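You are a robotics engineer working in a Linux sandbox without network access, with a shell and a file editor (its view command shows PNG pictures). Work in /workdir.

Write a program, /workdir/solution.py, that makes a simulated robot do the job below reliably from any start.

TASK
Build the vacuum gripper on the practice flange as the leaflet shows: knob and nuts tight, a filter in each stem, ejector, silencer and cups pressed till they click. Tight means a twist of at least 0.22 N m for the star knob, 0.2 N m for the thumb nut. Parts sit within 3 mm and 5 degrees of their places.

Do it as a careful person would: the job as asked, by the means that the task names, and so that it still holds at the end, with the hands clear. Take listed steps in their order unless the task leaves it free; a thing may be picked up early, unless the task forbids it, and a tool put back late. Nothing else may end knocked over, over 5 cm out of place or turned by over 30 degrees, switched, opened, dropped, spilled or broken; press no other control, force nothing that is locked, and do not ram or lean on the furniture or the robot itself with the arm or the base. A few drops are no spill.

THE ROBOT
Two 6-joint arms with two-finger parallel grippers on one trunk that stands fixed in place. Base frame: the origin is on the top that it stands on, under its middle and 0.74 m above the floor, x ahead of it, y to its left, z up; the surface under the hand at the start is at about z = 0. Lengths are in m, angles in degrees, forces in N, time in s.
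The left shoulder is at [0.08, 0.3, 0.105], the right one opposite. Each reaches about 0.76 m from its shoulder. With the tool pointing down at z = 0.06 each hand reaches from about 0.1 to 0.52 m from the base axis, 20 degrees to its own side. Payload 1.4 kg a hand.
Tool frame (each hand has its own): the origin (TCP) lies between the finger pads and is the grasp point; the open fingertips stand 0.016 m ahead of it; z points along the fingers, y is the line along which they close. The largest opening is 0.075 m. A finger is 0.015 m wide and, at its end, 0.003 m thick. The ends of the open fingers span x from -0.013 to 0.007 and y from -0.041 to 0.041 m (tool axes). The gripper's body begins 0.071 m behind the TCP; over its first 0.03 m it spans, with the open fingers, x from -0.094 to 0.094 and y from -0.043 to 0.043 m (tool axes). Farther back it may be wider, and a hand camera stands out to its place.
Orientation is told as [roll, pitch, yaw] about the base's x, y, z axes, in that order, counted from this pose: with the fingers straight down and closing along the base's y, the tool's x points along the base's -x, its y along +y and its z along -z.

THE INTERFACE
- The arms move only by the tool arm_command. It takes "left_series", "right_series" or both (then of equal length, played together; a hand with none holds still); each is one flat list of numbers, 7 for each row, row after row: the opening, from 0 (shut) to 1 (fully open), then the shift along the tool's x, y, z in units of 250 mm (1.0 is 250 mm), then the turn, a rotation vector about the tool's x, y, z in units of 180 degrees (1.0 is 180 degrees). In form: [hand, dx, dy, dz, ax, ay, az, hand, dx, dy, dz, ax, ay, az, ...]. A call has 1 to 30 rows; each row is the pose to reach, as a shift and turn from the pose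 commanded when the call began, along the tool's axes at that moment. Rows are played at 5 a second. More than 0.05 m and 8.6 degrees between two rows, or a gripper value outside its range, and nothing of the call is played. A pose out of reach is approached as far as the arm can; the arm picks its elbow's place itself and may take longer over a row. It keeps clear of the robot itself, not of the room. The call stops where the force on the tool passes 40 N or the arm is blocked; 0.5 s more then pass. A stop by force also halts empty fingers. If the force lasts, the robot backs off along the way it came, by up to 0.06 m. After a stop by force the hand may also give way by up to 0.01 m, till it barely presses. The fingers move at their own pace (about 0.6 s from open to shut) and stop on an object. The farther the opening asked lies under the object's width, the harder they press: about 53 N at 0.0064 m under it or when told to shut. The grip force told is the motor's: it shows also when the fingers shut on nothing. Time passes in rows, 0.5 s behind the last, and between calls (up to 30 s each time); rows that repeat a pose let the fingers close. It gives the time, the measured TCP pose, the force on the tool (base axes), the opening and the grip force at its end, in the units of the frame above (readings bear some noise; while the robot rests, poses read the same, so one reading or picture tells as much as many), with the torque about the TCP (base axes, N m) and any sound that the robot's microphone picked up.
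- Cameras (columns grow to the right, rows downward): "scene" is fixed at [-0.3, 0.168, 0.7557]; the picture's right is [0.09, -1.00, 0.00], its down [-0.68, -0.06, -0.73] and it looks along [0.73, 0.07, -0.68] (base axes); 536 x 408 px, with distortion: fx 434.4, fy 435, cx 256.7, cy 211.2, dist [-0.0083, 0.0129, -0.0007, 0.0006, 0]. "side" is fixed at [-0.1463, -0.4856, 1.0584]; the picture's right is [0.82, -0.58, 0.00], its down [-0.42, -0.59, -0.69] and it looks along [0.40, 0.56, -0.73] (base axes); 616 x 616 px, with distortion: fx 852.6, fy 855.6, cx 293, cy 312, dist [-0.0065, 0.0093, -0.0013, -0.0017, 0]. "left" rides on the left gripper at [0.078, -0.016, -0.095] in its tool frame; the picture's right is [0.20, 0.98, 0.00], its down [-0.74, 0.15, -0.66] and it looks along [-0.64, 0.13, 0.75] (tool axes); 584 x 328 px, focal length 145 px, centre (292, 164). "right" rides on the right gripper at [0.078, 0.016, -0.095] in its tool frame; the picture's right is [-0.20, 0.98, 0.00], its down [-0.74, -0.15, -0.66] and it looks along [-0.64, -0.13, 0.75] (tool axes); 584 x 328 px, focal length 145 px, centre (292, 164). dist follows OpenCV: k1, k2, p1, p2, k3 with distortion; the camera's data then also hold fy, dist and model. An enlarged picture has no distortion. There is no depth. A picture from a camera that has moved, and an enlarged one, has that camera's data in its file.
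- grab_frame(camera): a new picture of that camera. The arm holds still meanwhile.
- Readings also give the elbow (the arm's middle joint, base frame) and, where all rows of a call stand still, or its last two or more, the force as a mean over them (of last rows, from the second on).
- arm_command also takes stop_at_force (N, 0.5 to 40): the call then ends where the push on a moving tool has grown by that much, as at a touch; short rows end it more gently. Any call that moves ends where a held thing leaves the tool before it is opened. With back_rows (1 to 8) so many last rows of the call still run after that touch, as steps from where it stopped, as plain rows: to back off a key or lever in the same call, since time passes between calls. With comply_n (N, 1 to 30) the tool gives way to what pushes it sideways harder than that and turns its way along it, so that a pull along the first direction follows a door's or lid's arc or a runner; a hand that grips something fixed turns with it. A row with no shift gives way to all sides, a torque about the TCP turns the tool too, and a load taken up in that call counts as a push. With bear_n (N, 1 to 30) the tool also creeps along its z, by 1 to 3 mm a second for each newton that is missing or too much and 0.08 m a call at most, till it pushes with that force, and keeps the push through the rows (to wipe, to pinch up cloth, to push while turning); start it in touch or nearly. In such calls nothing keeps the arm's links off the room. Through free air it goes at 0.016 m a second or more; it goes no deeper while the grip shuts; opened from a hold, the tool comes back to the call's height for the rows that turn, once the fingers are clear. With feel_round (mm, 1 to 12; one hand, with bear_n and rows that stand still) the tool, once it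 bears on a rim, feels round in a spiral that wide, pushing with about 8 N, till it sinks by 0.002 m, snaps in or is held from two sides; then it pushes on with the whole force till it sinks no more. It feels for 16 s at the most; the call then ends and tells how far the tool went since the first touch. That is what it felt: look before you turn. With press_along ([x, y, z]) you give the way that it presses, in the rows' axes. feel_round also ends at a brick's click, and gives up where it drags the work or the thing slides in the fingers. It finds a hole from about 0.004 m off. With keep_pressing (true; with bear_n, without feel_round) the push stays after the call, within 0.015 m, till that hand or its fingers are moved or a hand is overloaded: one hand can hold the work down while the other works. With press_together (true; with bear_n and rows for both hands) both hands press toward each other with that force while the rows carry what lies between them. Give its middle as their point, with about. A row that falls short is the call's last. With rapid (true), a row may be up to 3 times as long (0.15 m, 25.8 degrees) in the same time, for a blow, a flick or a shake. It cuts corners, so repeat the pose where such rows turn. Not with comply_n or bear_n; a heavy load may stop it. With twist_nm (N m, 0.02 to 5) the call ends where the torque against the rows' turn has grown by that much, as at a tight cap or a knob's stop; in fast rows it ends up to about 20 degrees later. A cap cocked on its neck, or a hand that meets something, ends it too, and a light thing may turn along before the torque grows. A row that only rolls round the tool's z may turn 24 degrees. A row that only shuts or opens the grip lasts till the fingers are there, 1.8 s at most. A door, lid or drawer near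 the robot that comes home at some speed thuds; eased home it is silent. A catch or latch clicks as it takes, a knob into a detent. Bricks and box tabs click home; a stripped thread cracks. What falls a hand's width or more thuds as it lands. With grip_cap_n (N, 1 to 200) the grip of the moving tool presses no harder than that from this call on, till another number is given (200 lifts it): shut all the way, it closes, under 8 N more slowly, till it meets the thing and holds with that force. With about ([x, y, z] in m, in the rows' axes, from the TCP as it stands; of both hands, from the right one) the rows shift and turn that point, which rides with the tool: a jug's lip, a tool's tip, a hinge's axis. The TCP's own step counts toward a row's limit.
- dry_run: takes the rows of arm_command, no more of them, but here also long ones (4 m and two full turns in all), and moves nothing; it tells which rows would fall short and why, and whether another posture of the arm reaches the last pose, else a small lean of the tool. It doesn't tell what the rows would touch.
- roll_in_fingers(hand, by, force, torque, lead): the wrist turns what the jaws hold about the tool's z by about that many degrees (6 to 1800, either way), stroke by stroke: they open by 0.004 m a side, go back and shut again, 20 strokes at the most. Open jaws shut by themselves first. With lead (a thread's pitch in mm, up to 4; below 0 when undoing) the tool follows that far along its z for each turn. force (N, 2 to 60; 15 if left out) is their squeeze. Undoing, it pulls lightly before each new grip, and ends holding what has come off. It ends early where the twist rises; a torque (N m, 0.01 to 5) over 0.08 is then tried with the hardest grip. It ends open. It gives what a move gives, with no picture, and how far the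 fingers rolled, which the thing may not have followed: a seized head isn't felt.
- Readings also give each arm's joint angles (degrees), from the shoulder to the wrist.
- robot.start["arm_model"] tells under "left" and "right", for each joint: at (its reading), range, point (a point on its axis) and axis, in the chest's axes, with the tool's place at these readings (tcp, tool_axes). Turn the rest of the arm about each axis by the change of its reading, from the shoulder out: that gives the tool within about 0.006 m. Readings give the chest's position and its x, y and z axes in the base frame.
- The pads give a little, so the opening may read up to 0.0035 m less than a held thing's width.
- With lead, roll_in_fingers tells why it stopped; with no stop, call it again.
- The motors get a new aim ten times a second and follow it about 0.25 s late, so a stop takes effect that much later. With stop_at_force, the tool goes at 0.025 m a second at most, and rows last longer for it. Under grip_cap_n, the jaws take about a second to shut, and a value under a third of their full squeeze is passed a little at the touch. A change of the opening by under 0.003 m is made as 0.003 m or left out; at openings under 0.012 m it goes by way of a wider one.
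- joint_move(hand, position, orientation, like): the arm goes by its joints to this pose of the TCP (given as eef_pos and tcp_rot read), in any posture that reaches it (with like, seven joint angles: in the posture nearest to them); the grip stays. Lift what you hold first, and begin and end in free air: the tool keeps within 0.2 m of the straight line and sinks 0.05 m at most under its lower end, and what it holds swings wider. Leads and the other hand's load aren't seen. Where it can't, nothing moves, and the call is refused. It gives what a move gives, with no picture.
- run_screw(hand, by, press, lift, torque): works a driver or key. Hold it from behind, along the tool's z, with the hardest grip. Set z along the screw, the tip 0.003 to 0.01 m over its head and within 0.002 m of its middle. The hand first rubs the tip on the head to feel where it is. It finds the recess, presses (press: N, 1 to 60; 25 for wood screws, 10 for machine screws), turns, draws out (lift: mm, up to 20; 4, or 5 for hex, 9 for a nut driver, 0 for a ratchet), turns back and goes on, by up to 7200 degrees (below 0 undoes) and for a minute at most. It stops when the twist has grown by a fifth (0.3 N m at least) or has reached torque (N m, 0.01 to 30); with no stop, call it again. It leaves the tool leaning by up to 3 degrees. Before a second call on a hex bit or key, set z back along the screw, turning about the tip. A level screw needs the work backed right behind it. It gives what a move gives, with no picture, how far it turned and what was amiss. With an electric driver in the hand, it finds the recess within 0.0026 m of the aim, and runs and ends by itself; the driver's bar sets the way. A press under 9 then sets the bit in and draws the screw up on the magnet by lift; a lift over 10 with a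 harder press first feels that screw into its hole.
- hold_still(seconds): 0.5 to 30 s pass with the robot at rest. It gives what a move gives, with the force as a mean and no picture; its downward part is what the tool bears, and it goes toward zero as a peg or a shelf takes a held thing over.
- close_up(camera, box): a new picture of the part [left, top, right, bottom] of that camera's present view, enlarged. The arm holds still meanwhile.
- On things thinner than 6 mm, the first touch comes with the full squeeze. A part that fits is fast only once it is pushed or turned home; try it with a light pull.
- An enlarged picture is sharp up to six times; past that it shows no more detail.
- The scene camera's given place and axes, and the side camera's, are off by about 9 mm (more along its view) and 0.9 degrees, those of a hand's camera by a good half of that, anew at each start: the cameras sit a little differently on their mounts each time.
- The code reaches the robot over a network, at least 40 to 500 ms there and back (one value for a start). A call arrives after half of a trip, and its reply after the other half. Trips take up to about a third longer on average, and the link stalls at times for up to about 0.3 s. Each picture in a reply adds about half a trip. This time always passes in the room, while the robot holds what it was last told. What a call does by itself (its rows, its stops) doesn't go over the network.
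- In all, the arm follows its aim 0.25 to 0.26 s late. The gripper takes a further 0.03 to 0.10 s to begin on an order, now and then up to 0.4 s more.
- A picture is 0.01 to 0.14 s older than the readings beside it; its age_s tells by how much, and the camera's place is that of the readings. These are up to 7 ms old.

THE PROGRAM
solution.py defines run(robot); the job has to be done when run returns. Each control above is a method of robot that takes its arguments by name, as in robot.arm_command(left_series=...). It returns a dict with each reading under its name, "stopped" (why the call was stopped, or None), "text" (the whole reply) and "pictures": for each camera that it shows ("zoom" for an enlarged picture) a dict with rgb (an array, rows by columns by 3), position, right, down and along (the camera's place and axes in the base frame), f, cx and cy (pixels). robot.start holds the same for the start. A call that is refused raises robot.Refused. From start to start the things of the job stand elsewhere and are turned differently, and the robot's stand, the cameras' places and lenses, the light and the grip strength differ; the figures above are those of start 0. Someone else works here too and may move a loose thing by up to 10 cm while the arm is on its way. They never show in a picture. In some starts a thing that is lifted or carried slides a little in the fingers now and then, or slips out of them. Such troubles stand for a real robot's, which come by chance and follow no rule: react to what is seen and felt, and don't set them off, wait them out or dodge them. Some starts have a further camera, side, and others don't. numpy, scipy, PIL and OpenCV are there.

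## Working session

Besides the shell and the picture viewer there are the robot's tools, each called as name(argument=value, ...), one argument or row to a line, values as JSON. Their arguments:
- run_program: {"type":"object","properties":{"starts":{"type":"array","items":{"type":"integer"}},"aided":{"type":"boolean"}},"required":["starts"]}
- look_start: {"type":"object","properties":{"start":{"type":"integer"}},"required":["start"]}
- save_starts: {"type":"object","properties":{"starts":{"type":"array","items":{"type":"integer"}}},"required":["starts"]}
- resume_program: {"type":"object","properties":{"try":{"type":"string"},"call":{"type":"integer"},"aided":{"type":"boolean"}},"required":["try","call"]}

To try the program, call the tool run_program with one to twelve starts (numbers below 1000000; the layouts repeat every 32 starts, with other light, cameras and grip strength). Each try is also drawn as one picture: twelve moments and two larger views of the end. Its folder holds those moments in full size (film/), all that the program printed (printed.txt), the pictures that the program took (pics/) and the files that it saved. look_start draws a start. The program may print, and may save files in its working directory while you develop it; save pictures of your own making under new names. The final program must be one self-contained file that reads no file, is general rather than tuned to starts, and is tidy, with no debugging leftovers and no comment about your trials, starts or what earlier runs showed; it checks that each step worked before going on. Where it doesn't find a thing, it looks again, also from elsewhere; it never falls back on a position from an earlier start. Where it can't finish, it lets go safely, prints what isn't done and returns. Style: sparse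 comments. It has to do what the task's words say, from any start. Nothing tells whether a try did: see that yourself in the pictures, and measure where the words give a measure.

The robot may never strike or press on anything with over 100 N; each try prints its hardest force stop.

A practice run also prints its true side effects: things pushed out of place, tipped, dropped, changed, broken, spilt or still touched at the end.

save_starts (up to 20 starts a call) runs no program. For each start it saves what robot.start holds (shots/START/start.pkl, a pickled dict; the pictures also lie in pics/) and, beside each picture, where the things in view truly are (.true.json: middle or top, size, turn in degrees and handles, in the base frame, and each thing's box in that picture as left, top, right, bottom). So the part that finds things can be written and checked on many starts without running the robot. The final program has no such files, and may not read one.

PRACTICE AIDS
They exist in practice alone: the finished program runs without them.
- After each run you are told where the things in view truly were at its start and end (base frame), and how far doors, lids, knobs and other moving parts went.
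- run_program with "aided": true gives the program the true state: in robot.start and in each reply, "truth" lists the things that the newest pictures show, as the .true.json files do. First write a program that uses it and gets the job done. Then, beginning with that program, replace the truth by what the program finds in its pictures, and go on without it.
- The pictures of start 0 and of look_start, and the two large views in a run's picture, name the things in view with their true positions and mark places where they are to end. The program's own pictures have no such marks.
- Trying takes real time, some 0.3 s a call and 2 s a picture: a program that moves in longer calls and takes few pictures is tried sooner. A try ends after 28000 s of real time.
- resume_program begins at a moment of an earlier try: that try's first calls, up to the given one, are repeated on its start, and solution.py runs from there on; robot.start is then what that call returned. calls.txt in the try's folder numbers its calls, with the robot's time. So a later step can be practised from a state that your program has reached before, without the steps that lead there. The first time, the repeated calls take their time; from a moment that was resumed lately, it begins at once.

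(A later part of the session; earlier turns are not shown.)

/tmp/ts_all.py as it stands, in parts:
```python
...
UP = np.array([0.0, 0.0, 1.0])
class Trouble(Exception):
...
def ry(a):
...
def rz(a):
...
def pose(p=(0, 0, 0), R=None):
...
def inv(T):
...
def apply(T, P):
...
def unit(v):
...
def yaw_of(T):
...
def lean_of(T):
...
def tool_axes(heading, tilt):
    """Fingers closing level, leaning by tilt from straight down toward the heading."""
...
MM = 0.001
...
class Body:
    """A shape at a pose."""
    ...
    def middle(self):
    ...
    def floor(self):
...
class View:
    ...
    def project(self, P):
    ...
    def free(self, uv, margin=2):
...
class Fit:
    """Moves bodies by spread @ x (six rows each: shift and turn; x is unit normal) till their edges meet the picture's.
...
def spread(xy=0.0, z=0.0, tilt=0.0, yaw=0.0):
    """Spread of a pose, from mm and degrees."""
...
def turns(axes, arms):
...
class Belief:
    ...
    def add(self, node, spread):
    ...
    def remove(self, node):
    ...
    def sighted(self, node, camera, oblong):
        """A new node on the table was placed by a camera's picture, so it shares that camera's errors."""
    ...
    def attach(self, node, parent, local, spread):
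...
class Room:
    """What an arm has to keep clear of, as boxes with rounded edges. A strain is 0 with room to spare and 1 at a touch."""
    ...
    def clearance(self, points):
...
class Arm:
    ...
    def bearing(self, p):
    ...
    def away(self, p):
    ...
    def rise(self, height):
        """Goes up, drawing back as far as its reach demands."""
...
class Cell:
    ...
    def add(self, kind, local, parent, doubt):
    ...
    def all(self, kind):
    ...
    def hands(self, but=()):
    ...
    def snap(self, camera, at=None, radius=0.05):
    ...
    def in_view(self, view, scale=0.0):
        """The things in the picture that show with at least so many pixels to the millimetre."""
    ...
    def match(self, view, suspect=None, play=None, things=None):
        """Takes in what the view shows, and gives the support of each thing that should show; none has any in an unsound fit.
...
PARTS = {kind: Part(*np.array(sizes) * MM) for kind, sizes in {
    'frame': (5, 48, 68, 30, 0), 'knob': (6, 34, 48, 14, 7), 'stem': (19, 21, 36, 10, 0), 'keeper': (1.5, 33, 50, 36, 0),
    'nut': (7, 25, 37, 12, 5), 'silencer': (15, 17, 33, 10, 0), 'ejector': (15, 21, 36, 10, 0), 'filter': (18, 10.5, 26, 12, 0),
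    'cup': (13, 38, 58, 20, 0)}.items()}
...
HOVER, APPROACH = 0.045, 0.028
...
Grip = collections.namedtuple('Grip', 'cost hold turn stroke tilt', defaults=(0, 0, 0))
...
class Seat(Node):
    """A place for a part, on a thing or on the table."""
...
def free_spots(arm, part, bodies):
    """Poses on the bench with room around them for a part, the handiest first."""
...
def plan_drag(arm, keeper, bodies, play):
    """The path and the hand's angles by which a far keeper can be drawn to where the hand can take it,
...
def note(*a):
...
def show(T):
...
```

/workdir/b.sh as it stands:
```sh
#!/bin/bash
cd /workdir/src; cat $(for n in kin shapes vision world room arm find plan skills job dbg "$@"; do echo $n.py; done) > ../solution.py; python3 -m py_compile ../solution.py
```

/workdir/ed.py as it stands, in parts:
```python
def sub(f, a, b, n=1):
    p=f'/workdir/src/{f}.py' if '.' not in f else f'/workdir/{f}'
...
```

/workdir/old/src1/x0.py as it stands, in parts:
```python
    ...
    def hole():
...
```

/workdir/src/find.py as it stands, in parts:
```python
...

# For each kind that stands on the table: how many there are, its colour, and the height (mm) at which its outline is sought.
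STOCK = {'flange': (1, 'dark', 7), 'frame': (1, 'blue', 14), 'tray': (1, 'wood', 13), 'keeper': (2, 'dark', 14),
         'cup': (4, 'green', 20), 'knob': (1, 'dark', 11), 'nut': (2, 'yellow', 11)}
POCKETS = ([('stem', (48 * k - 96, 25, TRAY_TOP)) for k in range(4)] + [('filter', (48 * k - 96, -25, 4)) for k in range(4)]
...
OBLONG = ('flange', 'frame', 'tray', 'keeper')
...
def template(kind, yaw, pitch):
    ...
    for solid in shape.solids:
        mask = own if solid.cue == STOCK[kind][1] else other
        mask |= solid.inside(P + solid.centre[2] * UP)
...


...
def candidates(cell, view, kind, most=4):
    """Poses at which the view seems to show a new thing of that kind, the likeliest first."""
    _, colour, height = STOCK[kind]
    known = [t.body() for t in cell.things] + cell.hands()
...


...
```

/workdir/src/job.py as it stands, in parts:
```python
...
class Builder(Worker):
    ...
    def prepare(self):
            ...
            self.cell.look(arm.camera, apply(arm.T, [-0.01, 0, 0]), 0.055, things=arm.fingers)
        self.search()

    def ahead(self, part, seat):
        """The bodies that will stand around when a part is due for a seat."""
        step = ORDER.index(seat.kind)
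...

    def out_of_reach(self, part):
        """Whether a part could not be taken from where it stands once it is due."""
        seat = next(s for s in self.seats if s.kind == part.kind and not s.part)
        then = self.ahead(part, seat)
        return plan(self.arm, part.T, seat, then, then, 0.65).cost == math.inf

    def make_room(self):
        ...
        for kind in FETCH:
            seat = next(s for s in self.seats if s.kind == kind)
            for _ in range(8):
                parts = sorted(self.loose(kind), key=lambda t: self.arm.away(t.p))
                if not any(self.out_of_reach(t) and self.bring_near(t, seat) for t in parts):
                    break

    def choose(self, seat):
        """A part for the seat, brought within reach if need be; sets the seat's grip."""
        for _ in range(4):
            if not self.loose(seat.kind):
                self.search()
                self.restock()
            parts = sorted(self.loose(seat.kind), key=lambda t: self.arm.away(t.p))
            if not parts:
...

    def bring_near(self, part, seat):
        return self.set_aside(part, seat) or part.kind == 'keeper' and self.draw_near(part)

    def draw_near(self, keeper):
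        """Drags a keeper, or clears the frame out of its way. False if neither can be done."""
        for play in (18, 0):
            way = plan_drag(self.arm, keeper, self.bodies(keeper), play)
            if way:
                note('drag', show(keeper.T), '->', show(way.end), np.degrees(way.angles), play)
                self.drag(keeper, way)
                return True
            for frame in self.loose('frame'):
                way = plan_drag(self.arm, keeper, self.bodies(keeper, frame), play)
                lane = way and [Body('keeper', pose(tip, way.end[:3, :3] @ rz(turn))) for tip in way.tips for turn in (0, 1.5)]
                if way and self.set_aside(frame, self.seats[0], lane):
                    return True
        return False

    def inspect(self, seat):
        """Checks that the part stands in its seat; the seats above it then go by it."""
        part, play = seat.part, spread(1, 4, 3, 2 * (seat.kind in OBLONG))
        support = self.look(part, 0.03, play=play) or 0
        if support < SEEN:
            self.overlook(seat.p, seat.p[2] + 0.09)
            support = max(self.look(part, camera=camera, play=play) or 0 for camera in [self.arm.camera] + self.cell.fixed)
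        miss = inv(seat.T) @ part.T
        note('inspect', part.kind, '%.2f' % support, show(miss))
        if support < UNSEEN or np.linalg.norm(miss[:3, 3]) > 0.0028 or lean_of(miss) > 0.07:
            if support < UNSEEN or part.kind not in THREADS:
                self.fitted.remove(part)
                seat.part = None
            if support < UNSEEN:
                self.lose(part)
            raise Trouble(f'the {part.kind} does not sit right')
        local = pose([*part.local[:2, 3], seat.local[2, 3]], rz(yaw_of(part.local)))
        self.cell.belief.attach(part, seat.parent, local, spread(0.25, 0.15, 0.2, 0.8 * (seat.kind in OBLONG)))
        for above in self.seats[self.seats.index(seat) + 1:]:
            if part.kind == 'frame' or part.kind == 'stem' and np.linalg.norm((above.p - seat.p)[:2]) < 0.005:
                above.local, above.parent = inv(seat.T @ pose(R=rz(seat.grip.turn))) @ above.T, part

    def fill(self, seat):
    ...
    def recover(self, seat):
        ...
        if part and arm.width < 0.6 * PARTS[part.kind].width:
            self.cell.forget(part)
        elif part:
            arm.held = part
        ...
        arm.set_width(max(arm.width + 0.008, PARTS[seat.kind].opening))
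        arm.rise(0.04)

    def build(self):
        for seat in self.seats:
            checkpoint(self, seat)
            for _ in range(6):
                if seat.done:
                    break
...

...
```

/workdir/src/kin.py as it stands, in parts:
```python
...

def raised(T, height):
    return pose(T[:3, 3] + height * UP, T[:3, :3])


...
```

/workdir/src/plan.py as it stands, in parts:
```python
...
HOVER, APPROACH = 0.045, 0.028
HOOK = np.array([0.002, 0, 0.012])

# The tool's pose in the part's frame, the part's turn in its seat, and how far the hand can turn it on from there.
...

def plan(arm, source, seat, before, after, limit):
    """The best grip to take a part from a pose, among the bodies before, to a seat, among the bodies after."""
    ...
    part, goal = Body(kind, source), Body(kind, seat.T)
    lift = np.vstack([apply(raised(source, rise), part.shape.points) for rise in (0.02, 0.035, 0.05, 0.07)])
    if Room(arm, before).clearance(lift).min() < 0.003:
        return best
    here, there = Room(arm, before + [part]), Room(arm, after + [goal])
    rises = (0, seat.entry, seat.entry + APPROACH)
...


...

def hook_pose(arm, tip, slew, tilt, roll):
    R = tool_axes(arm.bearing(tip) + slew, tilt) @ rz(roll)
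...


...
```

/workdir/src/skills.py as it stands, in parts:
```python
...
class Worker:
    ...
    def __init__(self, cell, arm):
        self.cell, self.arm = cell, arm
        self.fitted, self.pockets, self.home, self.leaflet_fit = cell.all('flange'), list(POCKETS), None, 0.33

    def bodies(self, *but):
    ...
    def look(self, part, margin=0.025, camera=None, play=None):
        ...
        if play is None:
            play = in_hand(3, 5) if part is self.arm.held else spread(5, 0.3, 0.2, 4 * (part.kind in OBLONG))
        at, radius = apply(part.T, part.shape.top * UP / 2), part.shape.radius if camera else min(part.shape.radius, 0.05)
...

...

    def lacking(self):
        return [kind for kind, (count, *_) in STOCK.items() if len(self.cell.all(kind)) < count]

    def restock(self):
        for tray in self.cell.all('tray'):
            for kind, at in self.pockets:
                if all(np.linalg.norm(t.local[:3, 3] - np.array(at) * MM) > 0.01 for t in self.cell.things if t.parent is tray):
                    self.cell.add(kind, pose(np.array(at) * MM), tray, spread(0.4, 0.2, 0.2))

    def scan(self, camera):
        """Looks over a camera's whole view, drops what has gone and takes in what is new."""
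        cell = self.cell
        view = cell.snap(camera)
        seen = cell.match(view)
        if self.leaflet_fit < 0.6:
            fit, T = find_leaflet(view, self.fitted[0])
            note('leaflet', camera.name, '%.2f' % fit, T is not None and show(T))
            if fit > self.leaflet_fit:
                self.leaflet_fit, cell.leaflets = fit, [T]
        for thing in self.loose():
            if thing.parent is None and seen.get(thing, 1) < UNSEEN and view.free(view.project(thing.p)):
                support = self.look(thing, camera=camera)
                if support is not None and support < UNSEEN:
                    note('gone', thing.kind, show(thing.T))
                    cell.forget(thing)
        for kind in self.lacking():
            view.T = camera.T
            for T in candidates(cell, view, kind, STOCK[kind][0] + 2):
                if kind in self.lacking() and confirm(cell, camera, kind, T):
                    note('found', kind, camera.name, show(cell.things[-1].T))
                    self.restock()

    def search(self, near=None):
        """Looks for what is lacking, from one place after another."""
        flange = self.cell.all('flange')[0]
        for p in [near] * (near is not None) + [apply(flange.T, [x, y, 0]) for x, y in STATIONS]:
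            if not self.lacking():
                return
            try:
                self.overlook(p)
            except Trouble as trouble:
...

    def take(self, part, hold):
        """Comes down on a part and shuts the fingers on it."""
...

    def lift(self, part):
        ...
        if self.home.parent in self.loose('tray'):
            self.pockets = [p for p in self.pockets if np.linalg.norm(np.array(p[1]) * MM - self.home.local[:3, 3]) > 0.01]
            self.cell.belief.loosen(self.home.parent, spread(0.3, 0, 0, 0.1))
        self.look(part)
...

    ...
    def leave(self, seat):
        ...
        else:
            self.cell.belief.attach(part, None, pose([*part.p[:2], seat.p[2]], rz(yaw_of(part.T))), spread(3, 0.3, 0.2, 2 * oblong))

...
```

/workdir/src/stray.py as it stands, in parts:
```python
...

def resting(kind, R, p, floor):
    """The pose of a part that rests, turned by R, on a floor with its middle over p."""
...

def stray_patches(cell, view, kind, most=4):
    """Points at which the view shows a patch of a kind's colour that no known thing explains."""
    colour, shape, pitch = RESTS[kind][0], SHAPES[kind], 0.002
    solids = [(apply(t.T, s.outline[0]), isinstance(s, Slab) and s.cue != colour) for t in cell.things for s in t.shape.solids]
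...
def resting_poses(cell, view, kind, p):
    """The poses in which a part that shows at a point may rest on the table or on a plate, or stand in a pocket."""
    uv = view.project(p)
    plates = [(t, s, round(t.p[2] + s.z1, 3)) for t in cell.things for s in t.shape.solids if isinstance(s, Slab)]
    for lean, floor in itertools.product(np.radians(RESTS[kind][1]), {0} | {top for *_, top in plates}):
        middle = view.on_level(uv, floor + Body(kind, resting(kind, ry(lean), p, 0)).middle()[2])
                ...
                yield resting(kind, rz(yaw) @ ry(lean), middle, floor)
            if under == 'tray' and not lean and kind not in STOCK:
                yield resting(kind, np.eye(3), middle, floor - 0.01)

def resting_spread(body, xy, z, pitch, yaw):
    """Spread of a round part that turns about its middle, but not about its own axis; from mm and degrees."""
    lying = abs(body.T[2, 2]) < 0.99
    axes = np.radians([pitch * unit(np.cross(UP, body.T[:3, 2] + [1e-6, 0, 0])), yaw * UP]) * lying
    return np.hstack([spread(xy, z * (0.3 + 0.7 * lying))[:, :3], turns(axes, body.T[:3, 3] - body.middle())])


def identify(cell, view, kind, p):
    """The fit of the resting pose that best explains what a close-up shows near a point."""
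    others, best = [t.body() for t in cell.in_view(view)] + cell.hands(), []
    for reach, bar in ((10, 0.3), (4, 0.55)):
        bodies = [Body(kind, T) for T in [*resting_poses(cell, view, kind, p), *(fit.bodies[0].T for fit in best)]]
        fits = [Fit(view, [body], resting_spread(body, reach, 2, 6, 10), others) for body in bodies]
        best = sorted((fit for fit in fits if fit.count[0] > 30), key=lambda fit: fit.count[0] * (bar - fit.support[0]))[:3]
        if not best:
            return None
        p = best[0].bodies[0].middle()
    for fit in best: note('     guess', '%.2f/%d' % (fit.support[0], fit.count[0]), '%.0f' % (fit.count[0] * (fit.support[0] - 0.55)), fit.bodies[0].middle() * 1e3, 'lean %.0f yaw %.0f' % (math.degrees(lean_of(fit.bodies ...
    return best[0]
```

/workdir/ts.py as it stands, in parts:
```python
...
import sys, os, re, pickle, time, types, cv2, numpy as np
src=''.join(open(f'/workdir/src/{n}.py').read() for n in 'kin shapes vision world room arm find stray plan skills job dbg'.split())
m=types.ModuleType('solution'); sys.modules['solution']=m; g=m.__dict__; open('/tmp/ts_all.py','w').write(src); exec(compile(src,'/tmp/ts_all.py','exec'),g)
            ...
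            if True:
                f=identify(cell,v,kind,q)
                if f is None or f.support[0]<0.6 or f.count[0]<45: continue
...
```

View /workdir/v/m.png

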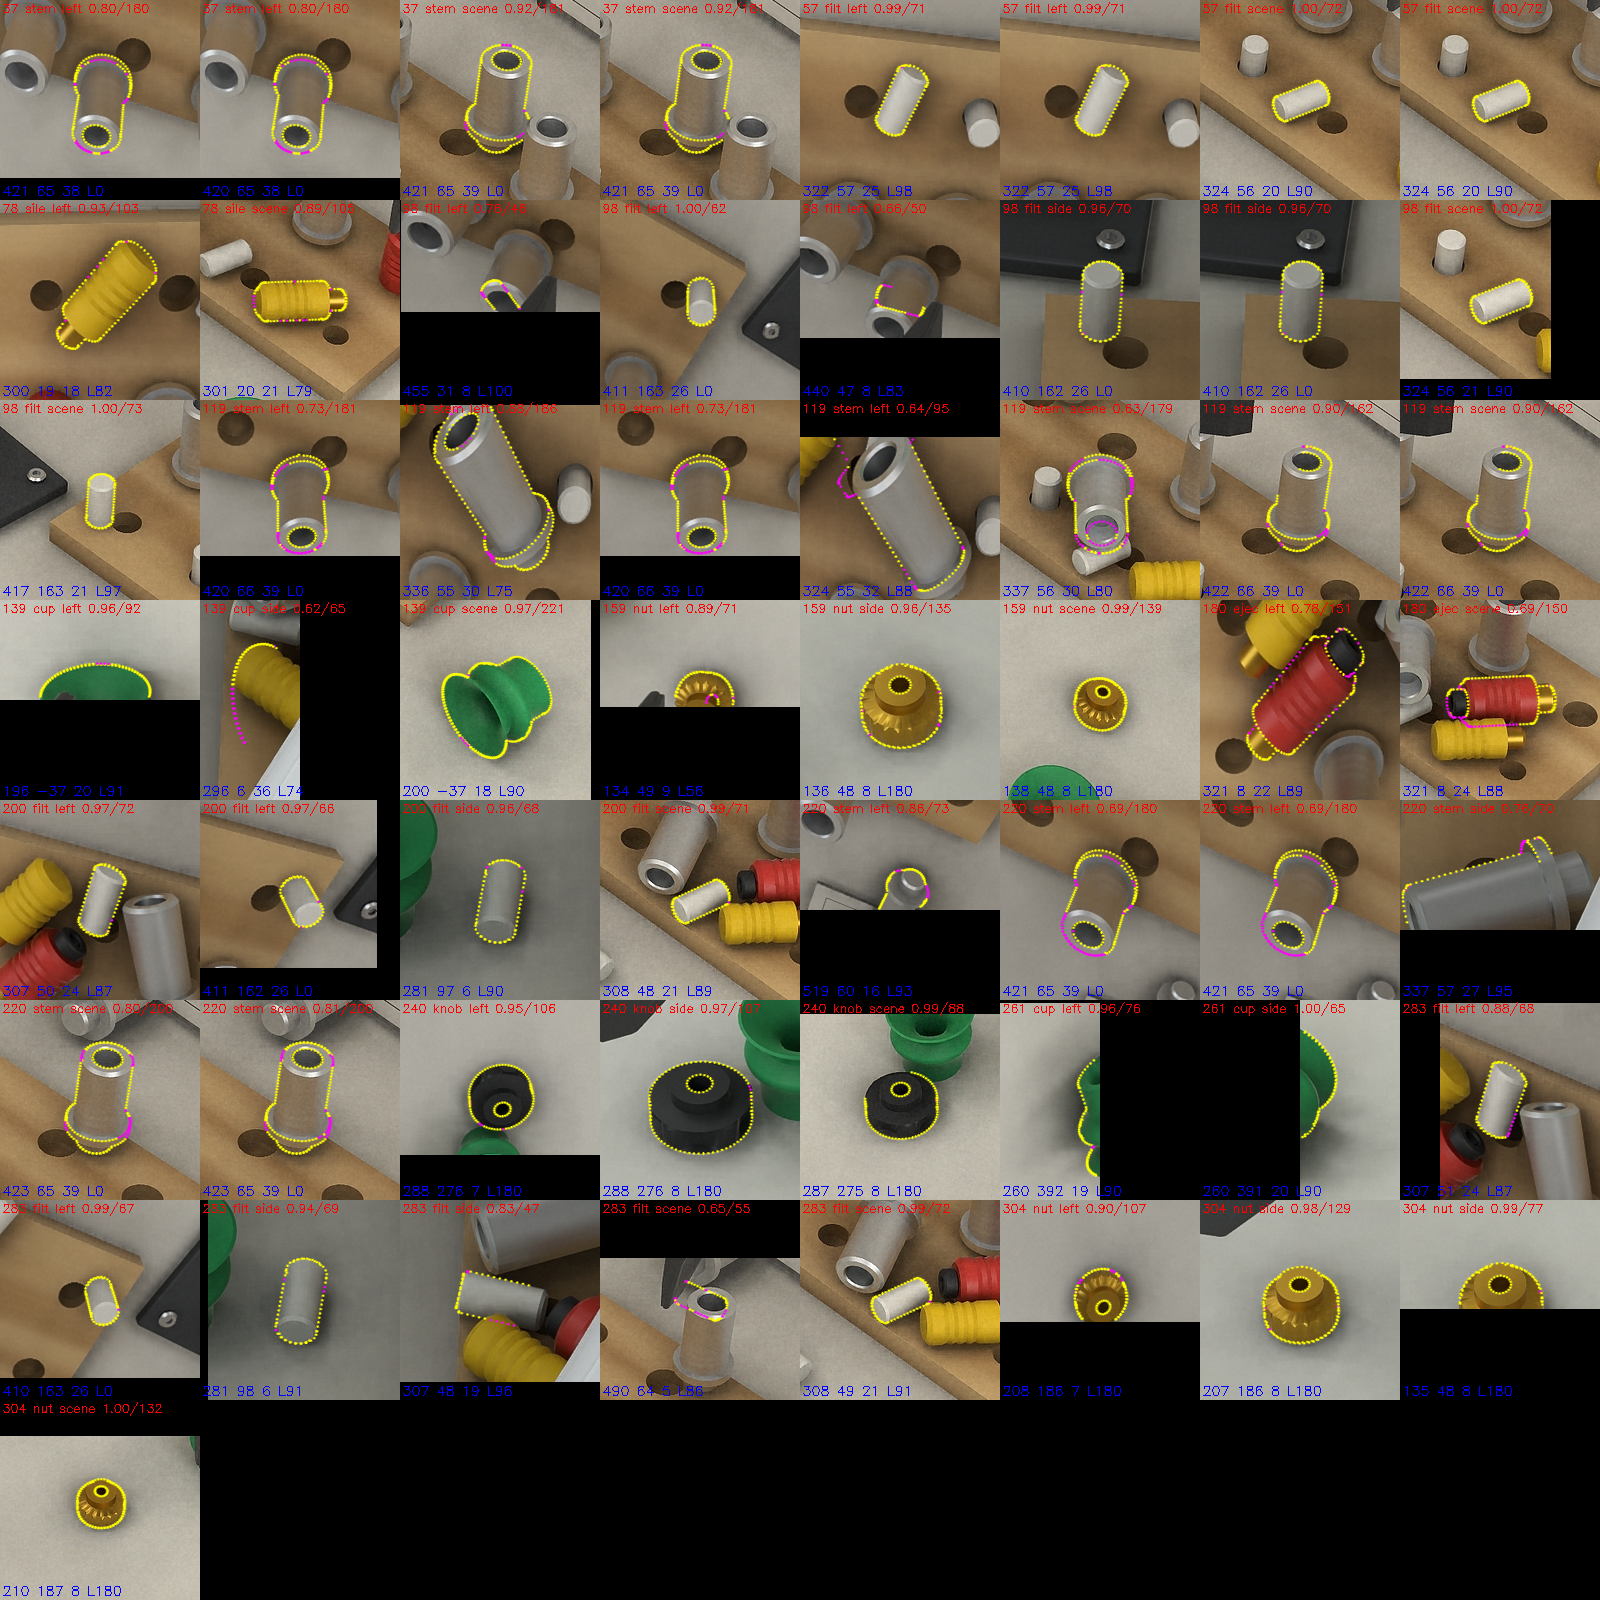

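```bash
cd /workdir; python3 - <<'EOF'
from ed import sub
import os
s=open('src/stray.py').read()
s=s.replace(s[:s.index('def resting(')],'''

# Round kinds, which may topple: their colour, the leans (degrees) at which they come to rest, the lean from which they
# safely drop into such a pose, and the height (mm) of the waist by which they are turned up.
Rests = collections.namedtuple('Rests', 'colour leans slack waist')
RESTS = {'stem': Rests('pale', (0, 95, 180), 7, 25), 'filter': Rests('pale', (0, 90), 12, 14), 'cup': Rests('green', (0, 90, 180), 15, 20),
         'silencer': Rests('yellow', (0, 90, 180), 3, 19), 'ejector': Rests('red', (0, 90, 180), 3, 19),
         'knob': Rests('dark', (0, 90, 180, 50), 12, 12), 'nut': Rests('yellow', (0, 90, 180, 56), 12, 12)}


''')
s=s.replace("RESTS[kind][0]","RESTS[kind].colour").replace("RESTS[kind][1]","RESTS[kind].leans")
s=s.replace("""            if under == 'tray' and not lean and kind not in STOCK:""","""            if under in ('tray', 'frame') and not lean and kind not in STOCK:""")
s=s.replace("or stand in a pocket.","or stand in a hole.")
s=s[:s.index('def resting_spread')]+'''def resting_spread(body, xy, z, pitch, yaw):
    """Spread of a round part that turns about its middle, but not about its own axis; from mm and degrees."""
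    if abs(body.T[2, 2]) > 0.99:
        return spread(xy, 0.4)
    axes = np.radians([pitch * unit(np.cross(UP, body.T[:3, 2])), yaw * UP])
    return np.hstack([spread(xy, z)[:, :3], turns(axes, body.T[:3, 3] - body.middle())])


def identify(cell, camera, kind, p):
    """Takes a close-up, and fits the pose that best explains what shows near a point; None if none does."""
    view = cell.snap(camera, p, 0.045)
    others = [t.body() for t in cell.in_view(view)] + cell.hands()

    def ranked(poses, doubt, bar):
        fits = [Fit(view, [body], resting_spread(body, *doubt), others) for body in (Body(kind, T) for T in poses)]
        return sorted(((fit.count[0] * (fit.support[0] - bar), k, fit) for k, fit in enumerate(fits) if fit.count[0] > 40), reverse=True)

    rough = [fit.bodies[0] for *_, fit in ranked(resting_poses(cell, view, kind, p), (10, 2, 6, 10), 0.3)[:3]]
    if not rough:
        return None
    propped = ranked([body.T for body in rough], (4, 2, 6, 10), 0.68)
    flat = ranked(resting_poses(cell, view, kind, rough[0].middle()), (4, 0.4, 1, 10), 0.6)
    for merit, _, fit in propped[:1] + flat[:2]: note('     guess', '%.2f/%d %.0f' % (fit.support[0], fit.count[0], merit), fit.bodies[0].middle() * 1e3, 'lean %.0f yaw %.0f' % (math.degrees(lean_of(fit.bodies[0].T)), math.degrees(math.atan2(*fit.bodies[0].T[1::-1, 2]))))
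    merit, _, fit = max(propped + flat + [(0, 0, None)], key=lambda entry: entry[0])
    return fit if merit > 12 else None


def admit(cell, fit):
    """Takes in the part that a close-up was identified as."""
    body = fit.bodies[0]
    thing = cell.add(body.kind, body.T, None, resting_spread(body, 2, 0.7, 1, 4))
    cell.belief.sighted(thing, fit.view.camera, toppled(body.T))
    cell.match(fit.view, things=[thing])
'''
open('src/find.py','a').write(s); os.remove('src/stray.py')
sub('kin', """def raised(T, height):""", """def toppled(T):
    return lean_of(T) > 0.25


def raised(T, height):""")
sub('ts.py',"find stray plan","find plan")
sub('ts.py',"f=identify(cell,v,kind,q)","cell.snap=lambda *a:v; f=identify(cell,v.camera,kind,q)")

sub('skills', """self.fitted, self.pockets, self.home, self.leaflet_fit = cell.all('flange'), list(POCKETS), None, 0.33
""", """self.fitted, self.home, self.leaflet_fit, self.begun = cell.all('flange'), None, 0.33, False
        self.pockets = [(kind, pose(np.array(at) * MM)) for kind, at in POCKETS]
""")
sub('skills', """spread(5, 0.3, 0.2, 4 * (part.kind in OBLONG))""", """spread(5, 0.3, 0.2, 4 * (part.kind in OBLONG or toppled(part.T)))""")
s=open('src/skills.py').read()
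a,b=s.index("    def lacking(self):"),s.index("    def take(self, part, hold):")
s=s[:a]+'''    def lacking(self):
        return [kind for kind, count in COUNTS.items() if len(self.cell.all(kind)) < count]

    def forget(self, thing):
        if thing.kind == 'tray':
            self.pockets = [(t.kind, t.local) for t in self.cell.things if t.parent is thing]
        self.cell.forget(thing)

    def scan(self, camera, around):
        """Looks over a camera's whole view, drops what has gone and takes in what is new."""
        cell = self.cell
        view = cell.snap(camera)
        seen = cell.match(view)
        if self.leaflet_fit < 0.6:
            fit, T = find_leaflet(view, self.fitted[0])
            note('leaflet', camera.name, '%.2f' % fit, T is not None and show(T))
            if fit > self.leaflet_fit:
                self.leaflet_fit, cell.leaflets = fit, [T]
        for thing in self.loose():
            if thing.parent is None and seen.get(thing, 1) < UNSEEN and view.free(view.project(thing.p)):
                support = self.look(thing, camera=camera)
                if support is not None and support < UNSEEN:
                    note('gone', thing.kind, show(thing.T))
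                    self.forget(thing)
        leads = []
        for kind in self.lacking():
            view.T = camera.T
            if kind in RESTS and self.begun:
                leads += self.leads(view, kind, around) if cell.all('tray') else []
            elif kind in STOCK:
                for T in candidates(cell, view, kind, COUNTS[kind] + 2):
                    thing = kind in self.lacking() and confirm(cell, camera, kind, T)
                    if thing: note('found', kind, camera.name, show(thing.T))
                    for rider, local in self.pockets if thing and kind == 'tray' else ():
                        cell.add(rider, local.copy(), thing, spread(0.4, 0.2, 0.2))
        for lead in leads:
            self.follow(lead)

    def leads(self, view, kind, around):
        """Bodies that a camera takes for parts of a kind that have gone astray. Pale ones show only from near."""
        if RESTS[kind].colour == 'pale':
            view = self.cell.snap(view.camera, around, 0.11)
            self.cell.match(view)
        fits = (identify(self.cell, view.camera, kind, p) for p in stray_patches(self.cell, view, kind))
        return [fit.bodies[0] for fit in itertools.islice(filter(None, fits), COUNTS[kind] - len(self.cell.all(kind)))]

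    def follow(self, lead):
        """Looks down on a lead from near, and takes the part in as it shows from there."""
        if lead.kind in self.lacking():
            with contextlib.suppress(Trouble):
                self.overlook(lead.middle(), lead.middle()[2] + 0.08)
            self.cell.look(self.arm.camera)
            fit = identify(self.cell, self.arm.camera, lead.kind, lead.middle())
            if fit and all(np.linalg.norm(t.body().middle() - fit.bodies[0].middle()) > 0.01 for t in self.cell.all(lead.kind)):
                admit(self.cell, fit)
                note('found stray', lead.kind, show(self.cell.things[-1].T))

    def search(self, near=None):
        """Looks for what is lacking, from one place after another."""
        places = [apply(self.fitted[0].T, [x, y, 0]) for x, y in STATIONS]
        if near is not None:
            places = sorted(places + [near * [1, 1, 0]], key=lambda p: math.hypot(*(p - near)[:2]))
        for p in places:
            if not self.lacking():
                return
            try:
                self.overlook(p)
            except Trouble as trouble:
                note('no view', trouble)
                continue
            for camera in [self.arm.camera] + self.cell.fixed:
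                if self.lacking() or len(self.cell.leaflets) > 1:
                    self.scan(camera, p)

    def lose(self, part):
        place, tray = part.p, part.parent if part.parent in self.loose('tray') else None
        self.forget(tray if tray and (self.look(tray, camera=self.arm.camera) or 0) < SEEN else part)
        self.search(place)
        raise Trouble(f'the {part.kind} was not where it had been')

'''+s[b:]
open('src/skills.py','w').write(s)
sub('skills', """            self.pockets = [p for p in self.pockets if np.linalg.norm(np.array(p[1]) * MM - self.home.local[:3, 3]) > 0.01]
""", "")
sub('skills', """            self.cell.belief.attach(part, None, pose([*part.p[:2], seat.p[2]], rz(yaw_of(part.T))), spread(3, 0.3, 0.2, 2 * oblong))""",
"""            R = seat.T[:3, :3] if toppled(seat.T) else rz(yaw_of(part.T))
            self.cell.belief.attach(part, None, pose([*part.p[:2], seat.p[2]], R), spread(3, 0.3, 0.2, 2 * oblong))""")
sub('find', """# For each kind that stands on the table: how many there are, its colour, and the height (mm) at which its outline is sought.
STOCK = {'flange': (1, 'dark', 7), 'frame': (1, 'blue', 14), 'tray': (1, 'wood', 13), 'keeper': (2, 'dark', 14),
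         'cup': (4, 'green', 20), 'knob': (1, 'dark', 11), 'nut': (2, 'yellow', 11)}""",
"""COUNTS = {'frame': 1, 'tray': 1, 'keeper': 2, 'cup': 4, 'knob': 1, 'nut': 2, 'stem': 4, 'filter': 4, 'silencer': 1, 'ejector': 1}

# For each kind that stands on the table: its colour, and the height (mm) at which its outline is sought.
STOCK = {'flange': ('dark', 7), 'frame': ('blue', 14), 'tray': ('wood', 13), 'keeper': ('dark', 14), 'cup': ('green', 20),
         'knob': ('dark', 11), 'nut': ('yellow', 11)}""")
sub('find', "STOCK[kind][1]", "STOCK[kind][0]")
sub('find', "_, colour, height = STOCK[kind]", "colour, height = STOCK[kind]")

sub('plan', """    lift = np.vstack([apply(raised(source, rise), part.shape.points) for rise in (0.02, 0.035, 0.05, 0.07)])
    if Room(arm, before).clearance(lift).min() < 0.003:
        return best
""", """    if toppled(source) or not liftable(arm, part, before):
        return best
""")
sub('plan', """def plan(arm, source""", """def liftable(arm, part, bodies):
    lift = np.vstack([apply(raised(part.T, rise), part.shape.points) for rise in (0.02, 0.035, 0.05, 0.07)])
    return Room(arm, bodies).clearance(lift).min() > (-0.002 if toppled(part.T) else 0.003)


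def plan(arm, source""")
sub('plan', """def hook_pose(""", """def pinch(part, heading, tilt):
    \"\"\"The tool's pose with the pads on the waist of a round part in any pose, and their tips clear of what it rests on.\"\"\"
    R = tool_axes(heading, tilt)
    T = pose(apply(part.T, RESTS[part.kind].waist * MM * UP) - 0.007 * R[:, 2], R)
    return raised(T, max(0, part.floor() + 0.002 - apply(T, TIP_CORNERS)[:, 2].min()))


def turnings(arm, part, bodies, spots, lean, limit):
    \"\"\"Seats, with their grips, in which a round part can be put down at a lean; for each spot the handiest first.\"\"\"
    kind, axis, slews = part.kind, part.T[:3, 2], np.radians(np.arange(-105, 106, 15))
    slack, opening = math.radians(RESTS[kind].slack if lean == 0 else 12), PARTS[kind].opening
    here, there = Room(arm, bodies + [part]), Room(arm, bodies)
    headings = arm.bearing(part.middle()) + slews if axis[2] < -0.99 else math.atan2(axis[1], axis[0]) + np.array([0, math.pi])
    options = []
    for heading, tilt in itertools.product(headings, TURNING_TILTS):
        T = pinch(part, heading, tilt)
        hold = inv(part.T) @ T
        misses = np.abs([lean_of(tool_axes(0, last) @ hold[:3, :3].T) - math.radians(lean) for last in TURNING_TILTS])
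        strain = here.strain(T, opening, (0, HOVER / 2, HOVER), limit) if misses.min() < slack else math.inf
        options += [(strain + 0.4 * miss / slack + 0.2 * abs(tilt) + last ** 4, len(options), last, hold)
                    for miss, last in zip(misses, TURNING_TILTS) if miss < slack and strain < limit]
    for spot in spots:
        found = []
        for (cost, _, last, hold), slew in itertools.product(sorted(options)[:6], slews):
            seat = Seat(kind, resting(kind, tool_axes(arm.bearing(spot) + slew, last) @ hold[:3, :3].T, spot, 0))
            seat.grip = Grip(cost + 0.1 * abs(slew) + there.strain(seat.T @ hold, opening, (0, APPROACH), limit), hold)
            found += [seat] * bool(seat.grip.cost < cost + 0.1 * abs(slew) + limit)
        yield from sorted(found, key=lambda seat: seat.grip.cost)


def plan_turn(arm, part, bodies, spots):
    \"\"\"The next step that brings a toppled part upright: a quarter turn, or else a move to where that can be made.\"\"\"
    lying, upended = RESTS[part.kind].leans[1], lean_of(part.T) > 2.4
    steps = [(lying, 0), (180, lying)] if upended else [(0, None), (lying, 0)]
    for (lean, then), limit in itertools.product(steps if liftable(arm, part, bodies) else [], (0.7, 0.9)):
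        for seat in itertools.islice(turnings(arm, part, bodies, spots, lean, limit), 120):
            if then is None:
                return seat
            R = rz(math.atan2(seat.T[1, 2], seat.T[0, 2])) @ ry(math.radians(lean))
            laid = Body(part.kind, resting(part.kind, R, Body(part.kind, seat.T).middle(), 0))
            if any(turnings(arm, laid, bodies, spots[:10], then, 0.7)):
                return seat
    return None


def hook_pose(""")
sub('plan', """HOOK = np.array([0.002, 0, 0.012])
""", """TURNING_TILTS = np.radians([*range(-48, -30, 2), *range(-30, 36, 6), *range(36, 51, 2)])
HOOK = np.array([0.002, 0, 0.012])
TIP_CORNERS = np.array([(-7, 0, 13), (6, 0, 13)]) * MM
""")

sub('job', """        self.search()

    def ahead(""", """        self.search()
        self.begun = True

    def ahead(""")
sub('job', """        for _ in range(4):
            if not self.loose(seat.kind):
                self.search()
                self.restock()
""", """        for _ in range(8):
            if not self.loose(seat.kind):
                self.search()
""")
s=open('src/job.py').read()
a,b=s.index("    def bring_near(self, part, seat):"),s.index("    def inspect(self, seat):")
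s=s[:a]+'''    def bring_near(self, part, seat):
        if toppled(part.T):
            return self.turn_up(part, seat)
        return self.set_aside(part, seat) or part.kind == 'keeper' and self.draw_near(part)

    def hindrances(self, part):
        """Groups of neighbours that might be in a part's way, starting with none."""
        near = sorted((t for t in self.loose() if t.kind in PARTS and t is not part), key=lambda t: np.linalg.norm(t.p - part.p))[:3]
        return [group for size in range(3) for group in itertools.combinations(near, size)]

    def clear(self, group, reserved):
        return any(not toppled(t.T) and self.set_aside(t, self.open_seat(t.kind), reserved) for t in group)

    def turn_up(self, part, seat):
        """Takes a toppled part one step toward standing, or clears a neighbour away. False if neither can be done."""
        then = self.ahead(part, seat)
        spots = (T for T in free_spots(self.arm, part, self.bodies(part) + [Body(s.kind, s.T) for s in self.seats]))
        spots = [T[:3, 3] for T in itertools.islice((T for T in spots if plan(self.arm, T, seat, then, then, 0.6).cost < math.inf), 0, 60, 2)]
        for group in self.hindrances(part):
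            spot = plan_turn(self.arm, part.body(), self.bodies(part, *group), spots)
            if spot and not group:
                note('turn', part.kind, show(part.T), '->', show(spot.T), 'lean %.0f -> %.0f' % tuple(np.degrees([lean_of(part.T), lean_of(spot.T)])), 'tool', show(part.T @ spot.grip.hold), show(spot.T @ spot.grip.hold), '%.2f' % spot.grip.cost)
                self.move(part, spot)
                self.leave(spot)
                self.forget(part)
                self.let_go(part.kind)
                self.search(spot.p)
                return True
            if spot and self.clear(group, [part.body(), Body(part.kind, spot.T)]):
                return True
        return False

    def draw_near(self, keeper):
        """Drags a keeper, or clears a neighbour out of its way. False if neither can be done."""
        for play, group in itertools.product((18, 0), self.hindrances(keeper)):
            way = plan_drag(self.arm, keeper, self.bodies(keeper, *group), play)
            if way and not group:
                note('drag', show(keeper.T), '->', show(way.end), np.degrees(way.angles), play)
                self.drag(keeper, way)
                return True
            if way and self.clear(group, [Body('keeper', pose(tip, way.end[:3, :3] @ rz(turn))) for tip in way.tips for turn in (0, 1.5)]):
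                return True
        return False

'''+s[b:]
open('src/job.py','w').write(s)
sub('job', """    def out_of_reach(self, part):
        \"\"\"Whether a part could not be taken from where it stands once it is due.\"\"\"
        seat = next(s for s in self.seats if s.kind == part.kind and not s.part)
""", """    def open_seat(self, kind):
        return next(s for s in self.seats if s.kind == kind and not s.part)

    def out_of_reach(self, part):
        \"\"\"Whether a part could not be taken from where it stands once it is due.\"\"\"
        seat = self.open_seat(part.kind)
""")
sub('job', """            seat = next(s for s in self.seats if s.kind == kind)
""", """            seat = self.open_seat(kind)
""")
sub('job', """            self.cell.forget(part)
        elif part:""", """            self.forget(part)
        elif part:""")
sub('job', """        arm.rise(0.04)

    def build""", """        arm.rise(0.04)
        if part and part not in self.cell.things:
            self.search(arm.tool.p)

    def build""")
sub('job', "for _ in range(6):\n                if seat.done", "for _ in range(8):\n                if seat.done")
EOF
./b.sh; python3 ts.py 045_start76 57 78 119 159 180 240 283 2>&1 | grep -v "look\|patch" | cut -c1-120 | grep -B1 -A2 " 0\.[6-9][0-9]/\| 1\.00/\|====" | sed 's/\[[0-9]* 0\] *guess//' | head -90
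```

```text
===== 57 filter [([411.0, 150.0, 16.0], 0), ([380.0, 114.0, 16.0], 0), ([349.0, 77.0, 16.0], 0), ([324.0, 55.0, 18.0], 9
      -- left
 0.99/71 22 [321.86  56.56  24.8 ] lean 82 yaw 125
 1.00/68 27 [323.66  55.57  20.32] lean 90 yaw -57
 1.00/68 27 [323.63  55.57  20.34] lean 90 yaw 123
 0.99/71 22 [321.94  56.51  24.6 ] lean 83 yaw 125
 1.00/68 27 [323.67  55.57  20.31] lean 90 yaw -57
 1.00/68 27 [323.63  55.57  20.34] lean 90 yaw 123
      -- side
 0.48/54 -11 [349.89  77.52  22.26] lean 93 yaw -133
--
      -- scene
 1.00/72 23 [323.44  55.7   21.39] lean 89 yaw 124
 1.00/72 29 [324.74  55.52  20.05] lean 90 yaw -57
 1.00/72 29 [324.75  55.54  20.02] lean 90 yaw -57
 0.52/54 -4 [381.72  48.9   19.88] lean 90 yaw 28
 0.46/54 -7 [381.79  48.82  19.88] lean 90 yaw -151
 1.00/72 23 [323.88  55.64  20.93] lean 89 yaw 123
 1.00/72 29 [324.75  55.52  20.05] lean 90 yaw -57
 1.00/72 29 [324.75  55.54  20.02] lean 90 yaw -57
===== 78 silencer []
      -- left
 0.93/101 25 [300.18  19.08  16.9 ] lean 83 yaw 102
 0.56/101 -4 [298.04  19.86  22.65] lean 90 yaw 100
 0.55/102 -5 [297.68  21.77  22.63] lean 89 yaw 100
      -- side
 0.63/52 -2 [278.5   18.35  34.99] lean 0 yaw 0
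 0.63/52 2 [284.12  24.97  25.08] lean 0 yaw 0
 0.63/51 1 [278.48  18.32  35.  ] lean 0 yaw 0
      -- scene
 0.91/97 22 [303.24  20.    18.13] lean 80 yaw 108
 0.71/99 11 [299.1   20.23  22.81] lean 91 yaw 98
 0.59/100 -1 [298.95  20.93  22.86] lean 89 yaw 101
===== 119 stem [([449.0, 118.0, 29.0], 0), ([420.0, 65.0, 37.0], 0), ([335.0, 54.0, 29.0], 75), ([356.0, 8.0, 29.0], 0)]
      -- left
 0.42/78 -20 [468.63  52.97   8.97] lean 95 yaw -10
 0.74/179 25 [420.35  66.24  38.69] lean 0 yaw 0
 0.62/133 2 [432.23  63.39  26.84] lean 96 yaw -12
 0.88/186 38 [335.76  55.11  30.1 ] lean 75 yaw 179
 0.45/116 -18 [330.49  53.8   27.36] lean 94 yaw 4
 0.41/111 -22 [331.23  56.51  27.01] lean 95 yaw -16
 0.66/131 -3 [434.01  62.99  24.23] lean 96 yaw -13
 0.73/181 23 [420.3   66.25  38.74] lean 0 yaw 0
 0.58/137 -2 [430.03  63.88  27.03] lean 95 yaw -12
 0.64/95 -4 [324.41  55.03  32.43] lean 88 yaw 4
 0.53/155 -11 [334.28  54.24  27.03] lean 94 yaw -176
 0.48/104 -12 [327.15  53.88  27.18] lean 95 yaw 2
--
      -- scene
 0.63/179 -9 [336.91  55.51  29.99] lean 80 yaw 180
 0.52/128 -10 [335.89  56.43  26.98] lean 96 yaw -7
 0.50/132 -13 [332.14  54.36  26.97] lean 97 yaw 9
 0.90/162 36 [421.46  66.35  38.95] lean 0 yaw 0
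 0.90/162 49 [421.45  66.35  38.96] lean 0 yaw 0
 0.80/148 30 [431.94  65.25  29.32] lean 0 yaw 0
 0.78/141 14 [436.31  64.76  25.28] lean 0 yaw 0
 0.90/162 49 [421.45  66.36  38.96] lean 0 yaw 0
 0.80/148 30 [431.93  65.25  29.32] lean 0 yaw 0
 0.77/44 4 [410.17 183.11  28.35] lean 91 yaw -88
 0.72/43 5 [411.1  183.42  27.04] lean 93 yaw -85
 0.60/48 0 [420.92 177.68  27.16] lean 95 yaw 36
===== 159 nut []
      -- left
 0.96/57 16 [135.72  47.58   8.01] lean 180 yaw 0
 0.96/57 21 [135.71  47.58   8.01] lean 180 yaw 0
 0.85/71 17 [133.04  50.67  11.11] lean 56 yaw 56
      -- side
 0.96/135 38 [135.65  47.57   8.12] lean 180 yaw 0
 0.96/135 49 [135.67  47.61   8.06] lean 180 yaw 0
 0.81/139 30 [133.43  43.82   7.94] lean 0 yaw 0
      -- scene
 0.99/139 43 [138.19  47.92   8.  ] lean 180 yaw 0
 0.99/139 55 [138.19  47.92   8.  ] lean 180 yaw 0
 0.89/131 37 [134.17  46.93  11.09] lean 56 yaw 121
===== 180 ejector []
      -- left
 0.78/151 15 [320.51   7.67  21.66] lean 89 yaw 101
 0.69/151 13 [319.31   8.57  24.19] lean 88 yaw 101
 0.32/146 -42 [319.35  11.15  24.86] lean 90 yaw -83
      -- side
      -- scene
 0.68/148 0 [323.26   7.37  21.86] lean 88 yaw 103
 0.62/147 3 [320.28   8.03  24.91] lean 89 yaw 103
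 0.61/135 1 [320.14   8.    24.92] lean 89 yaw 102
===== 240 knob [([287.0, 275.0, 8.0], 180)]
      -- left
 0.94/106 28 [288.05 276.24   7.5 ] lean 180 yaw 0
 0.96/106 38 [287.9  276.21   7.73] lean 180 yaw 0
 0.62/106 2 [284.7  275.45   7.52] lean 0 yaw 0
      -- side
```

```bash
cd /workdir && ls && wc -l src/*.py && cat b.sh all.sh ed.py
```

```text
__pycache__
_all.py
all.sh
b.sh
build.sh
cal.py
cal0.pkl
calls.py
calls2.py
devlib.py
dm.py
dumps
e.py
ed.py
err0.pkl
found.pkl
jq.py
last.sh
lay.pkl
lay.py
leaf.pkl
leaf.py
leaf2.py
mont.py
old
pics
refine.py
replay.py
rp.py
runs
shots
sim.py
solution.py
src
start0
study.py
study2.py
study3.py
t.py
t2.py
tfind.py
top.py
ts.py
ts2.py
v
w0.pkl
world0.py
   273 src/arm.py
    36 src/d.py
    92 src/dbg.py
   224 src/find.py
   276 src/job.py
   166 src/kin.py
   237 src/plan.py
   159 src/room.py
   164 src/shapes.py
   316 src/skills.py
   277 src/vision.py
   213 src/world.py
    30 src/x.py
    12 src/y.py
    14 src/z.py
  2489 total
#!/bin/bash
cd /workdir/src; cat $(for n in kin shapes vision world room arm find plan skills job dbg "$@"; do echo $n.py; done) > ../solution.py; python3 -m py_compile ../solution.py
#!/bin/bash
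# all.sh "flags" layouts...
export OMP_NUM_THREADS=1; cd /workdir; f=$1; shift; a=(); b=(); i=0
for n in "$@"; do if ((i++%2)); then b+=($n); else a+=($n); fi; done
python3 sim.py $f ${a[@]} > /tmp/a.txt 2>&1 & python3 sim.py $f ${b[@]} > /tmp/b.txt 2>&1; wait
cat /tmp/a.txt /tmp/b.txt | grep -v "^---\|^calls\|is built" | uniq -c | cut -c5-420
def sub(f, a, b, n=1):
    p=f'/workdir/src/{f}.py' if '.' not in f else f'/workdir/{f}'
    s=open(p).read(); assert s.count(a)>=1, (f,a); assert n==0 or s.count(a)==n,(f,a,s.count(a)); open(p,'w').write(s.replace(a,b))
```

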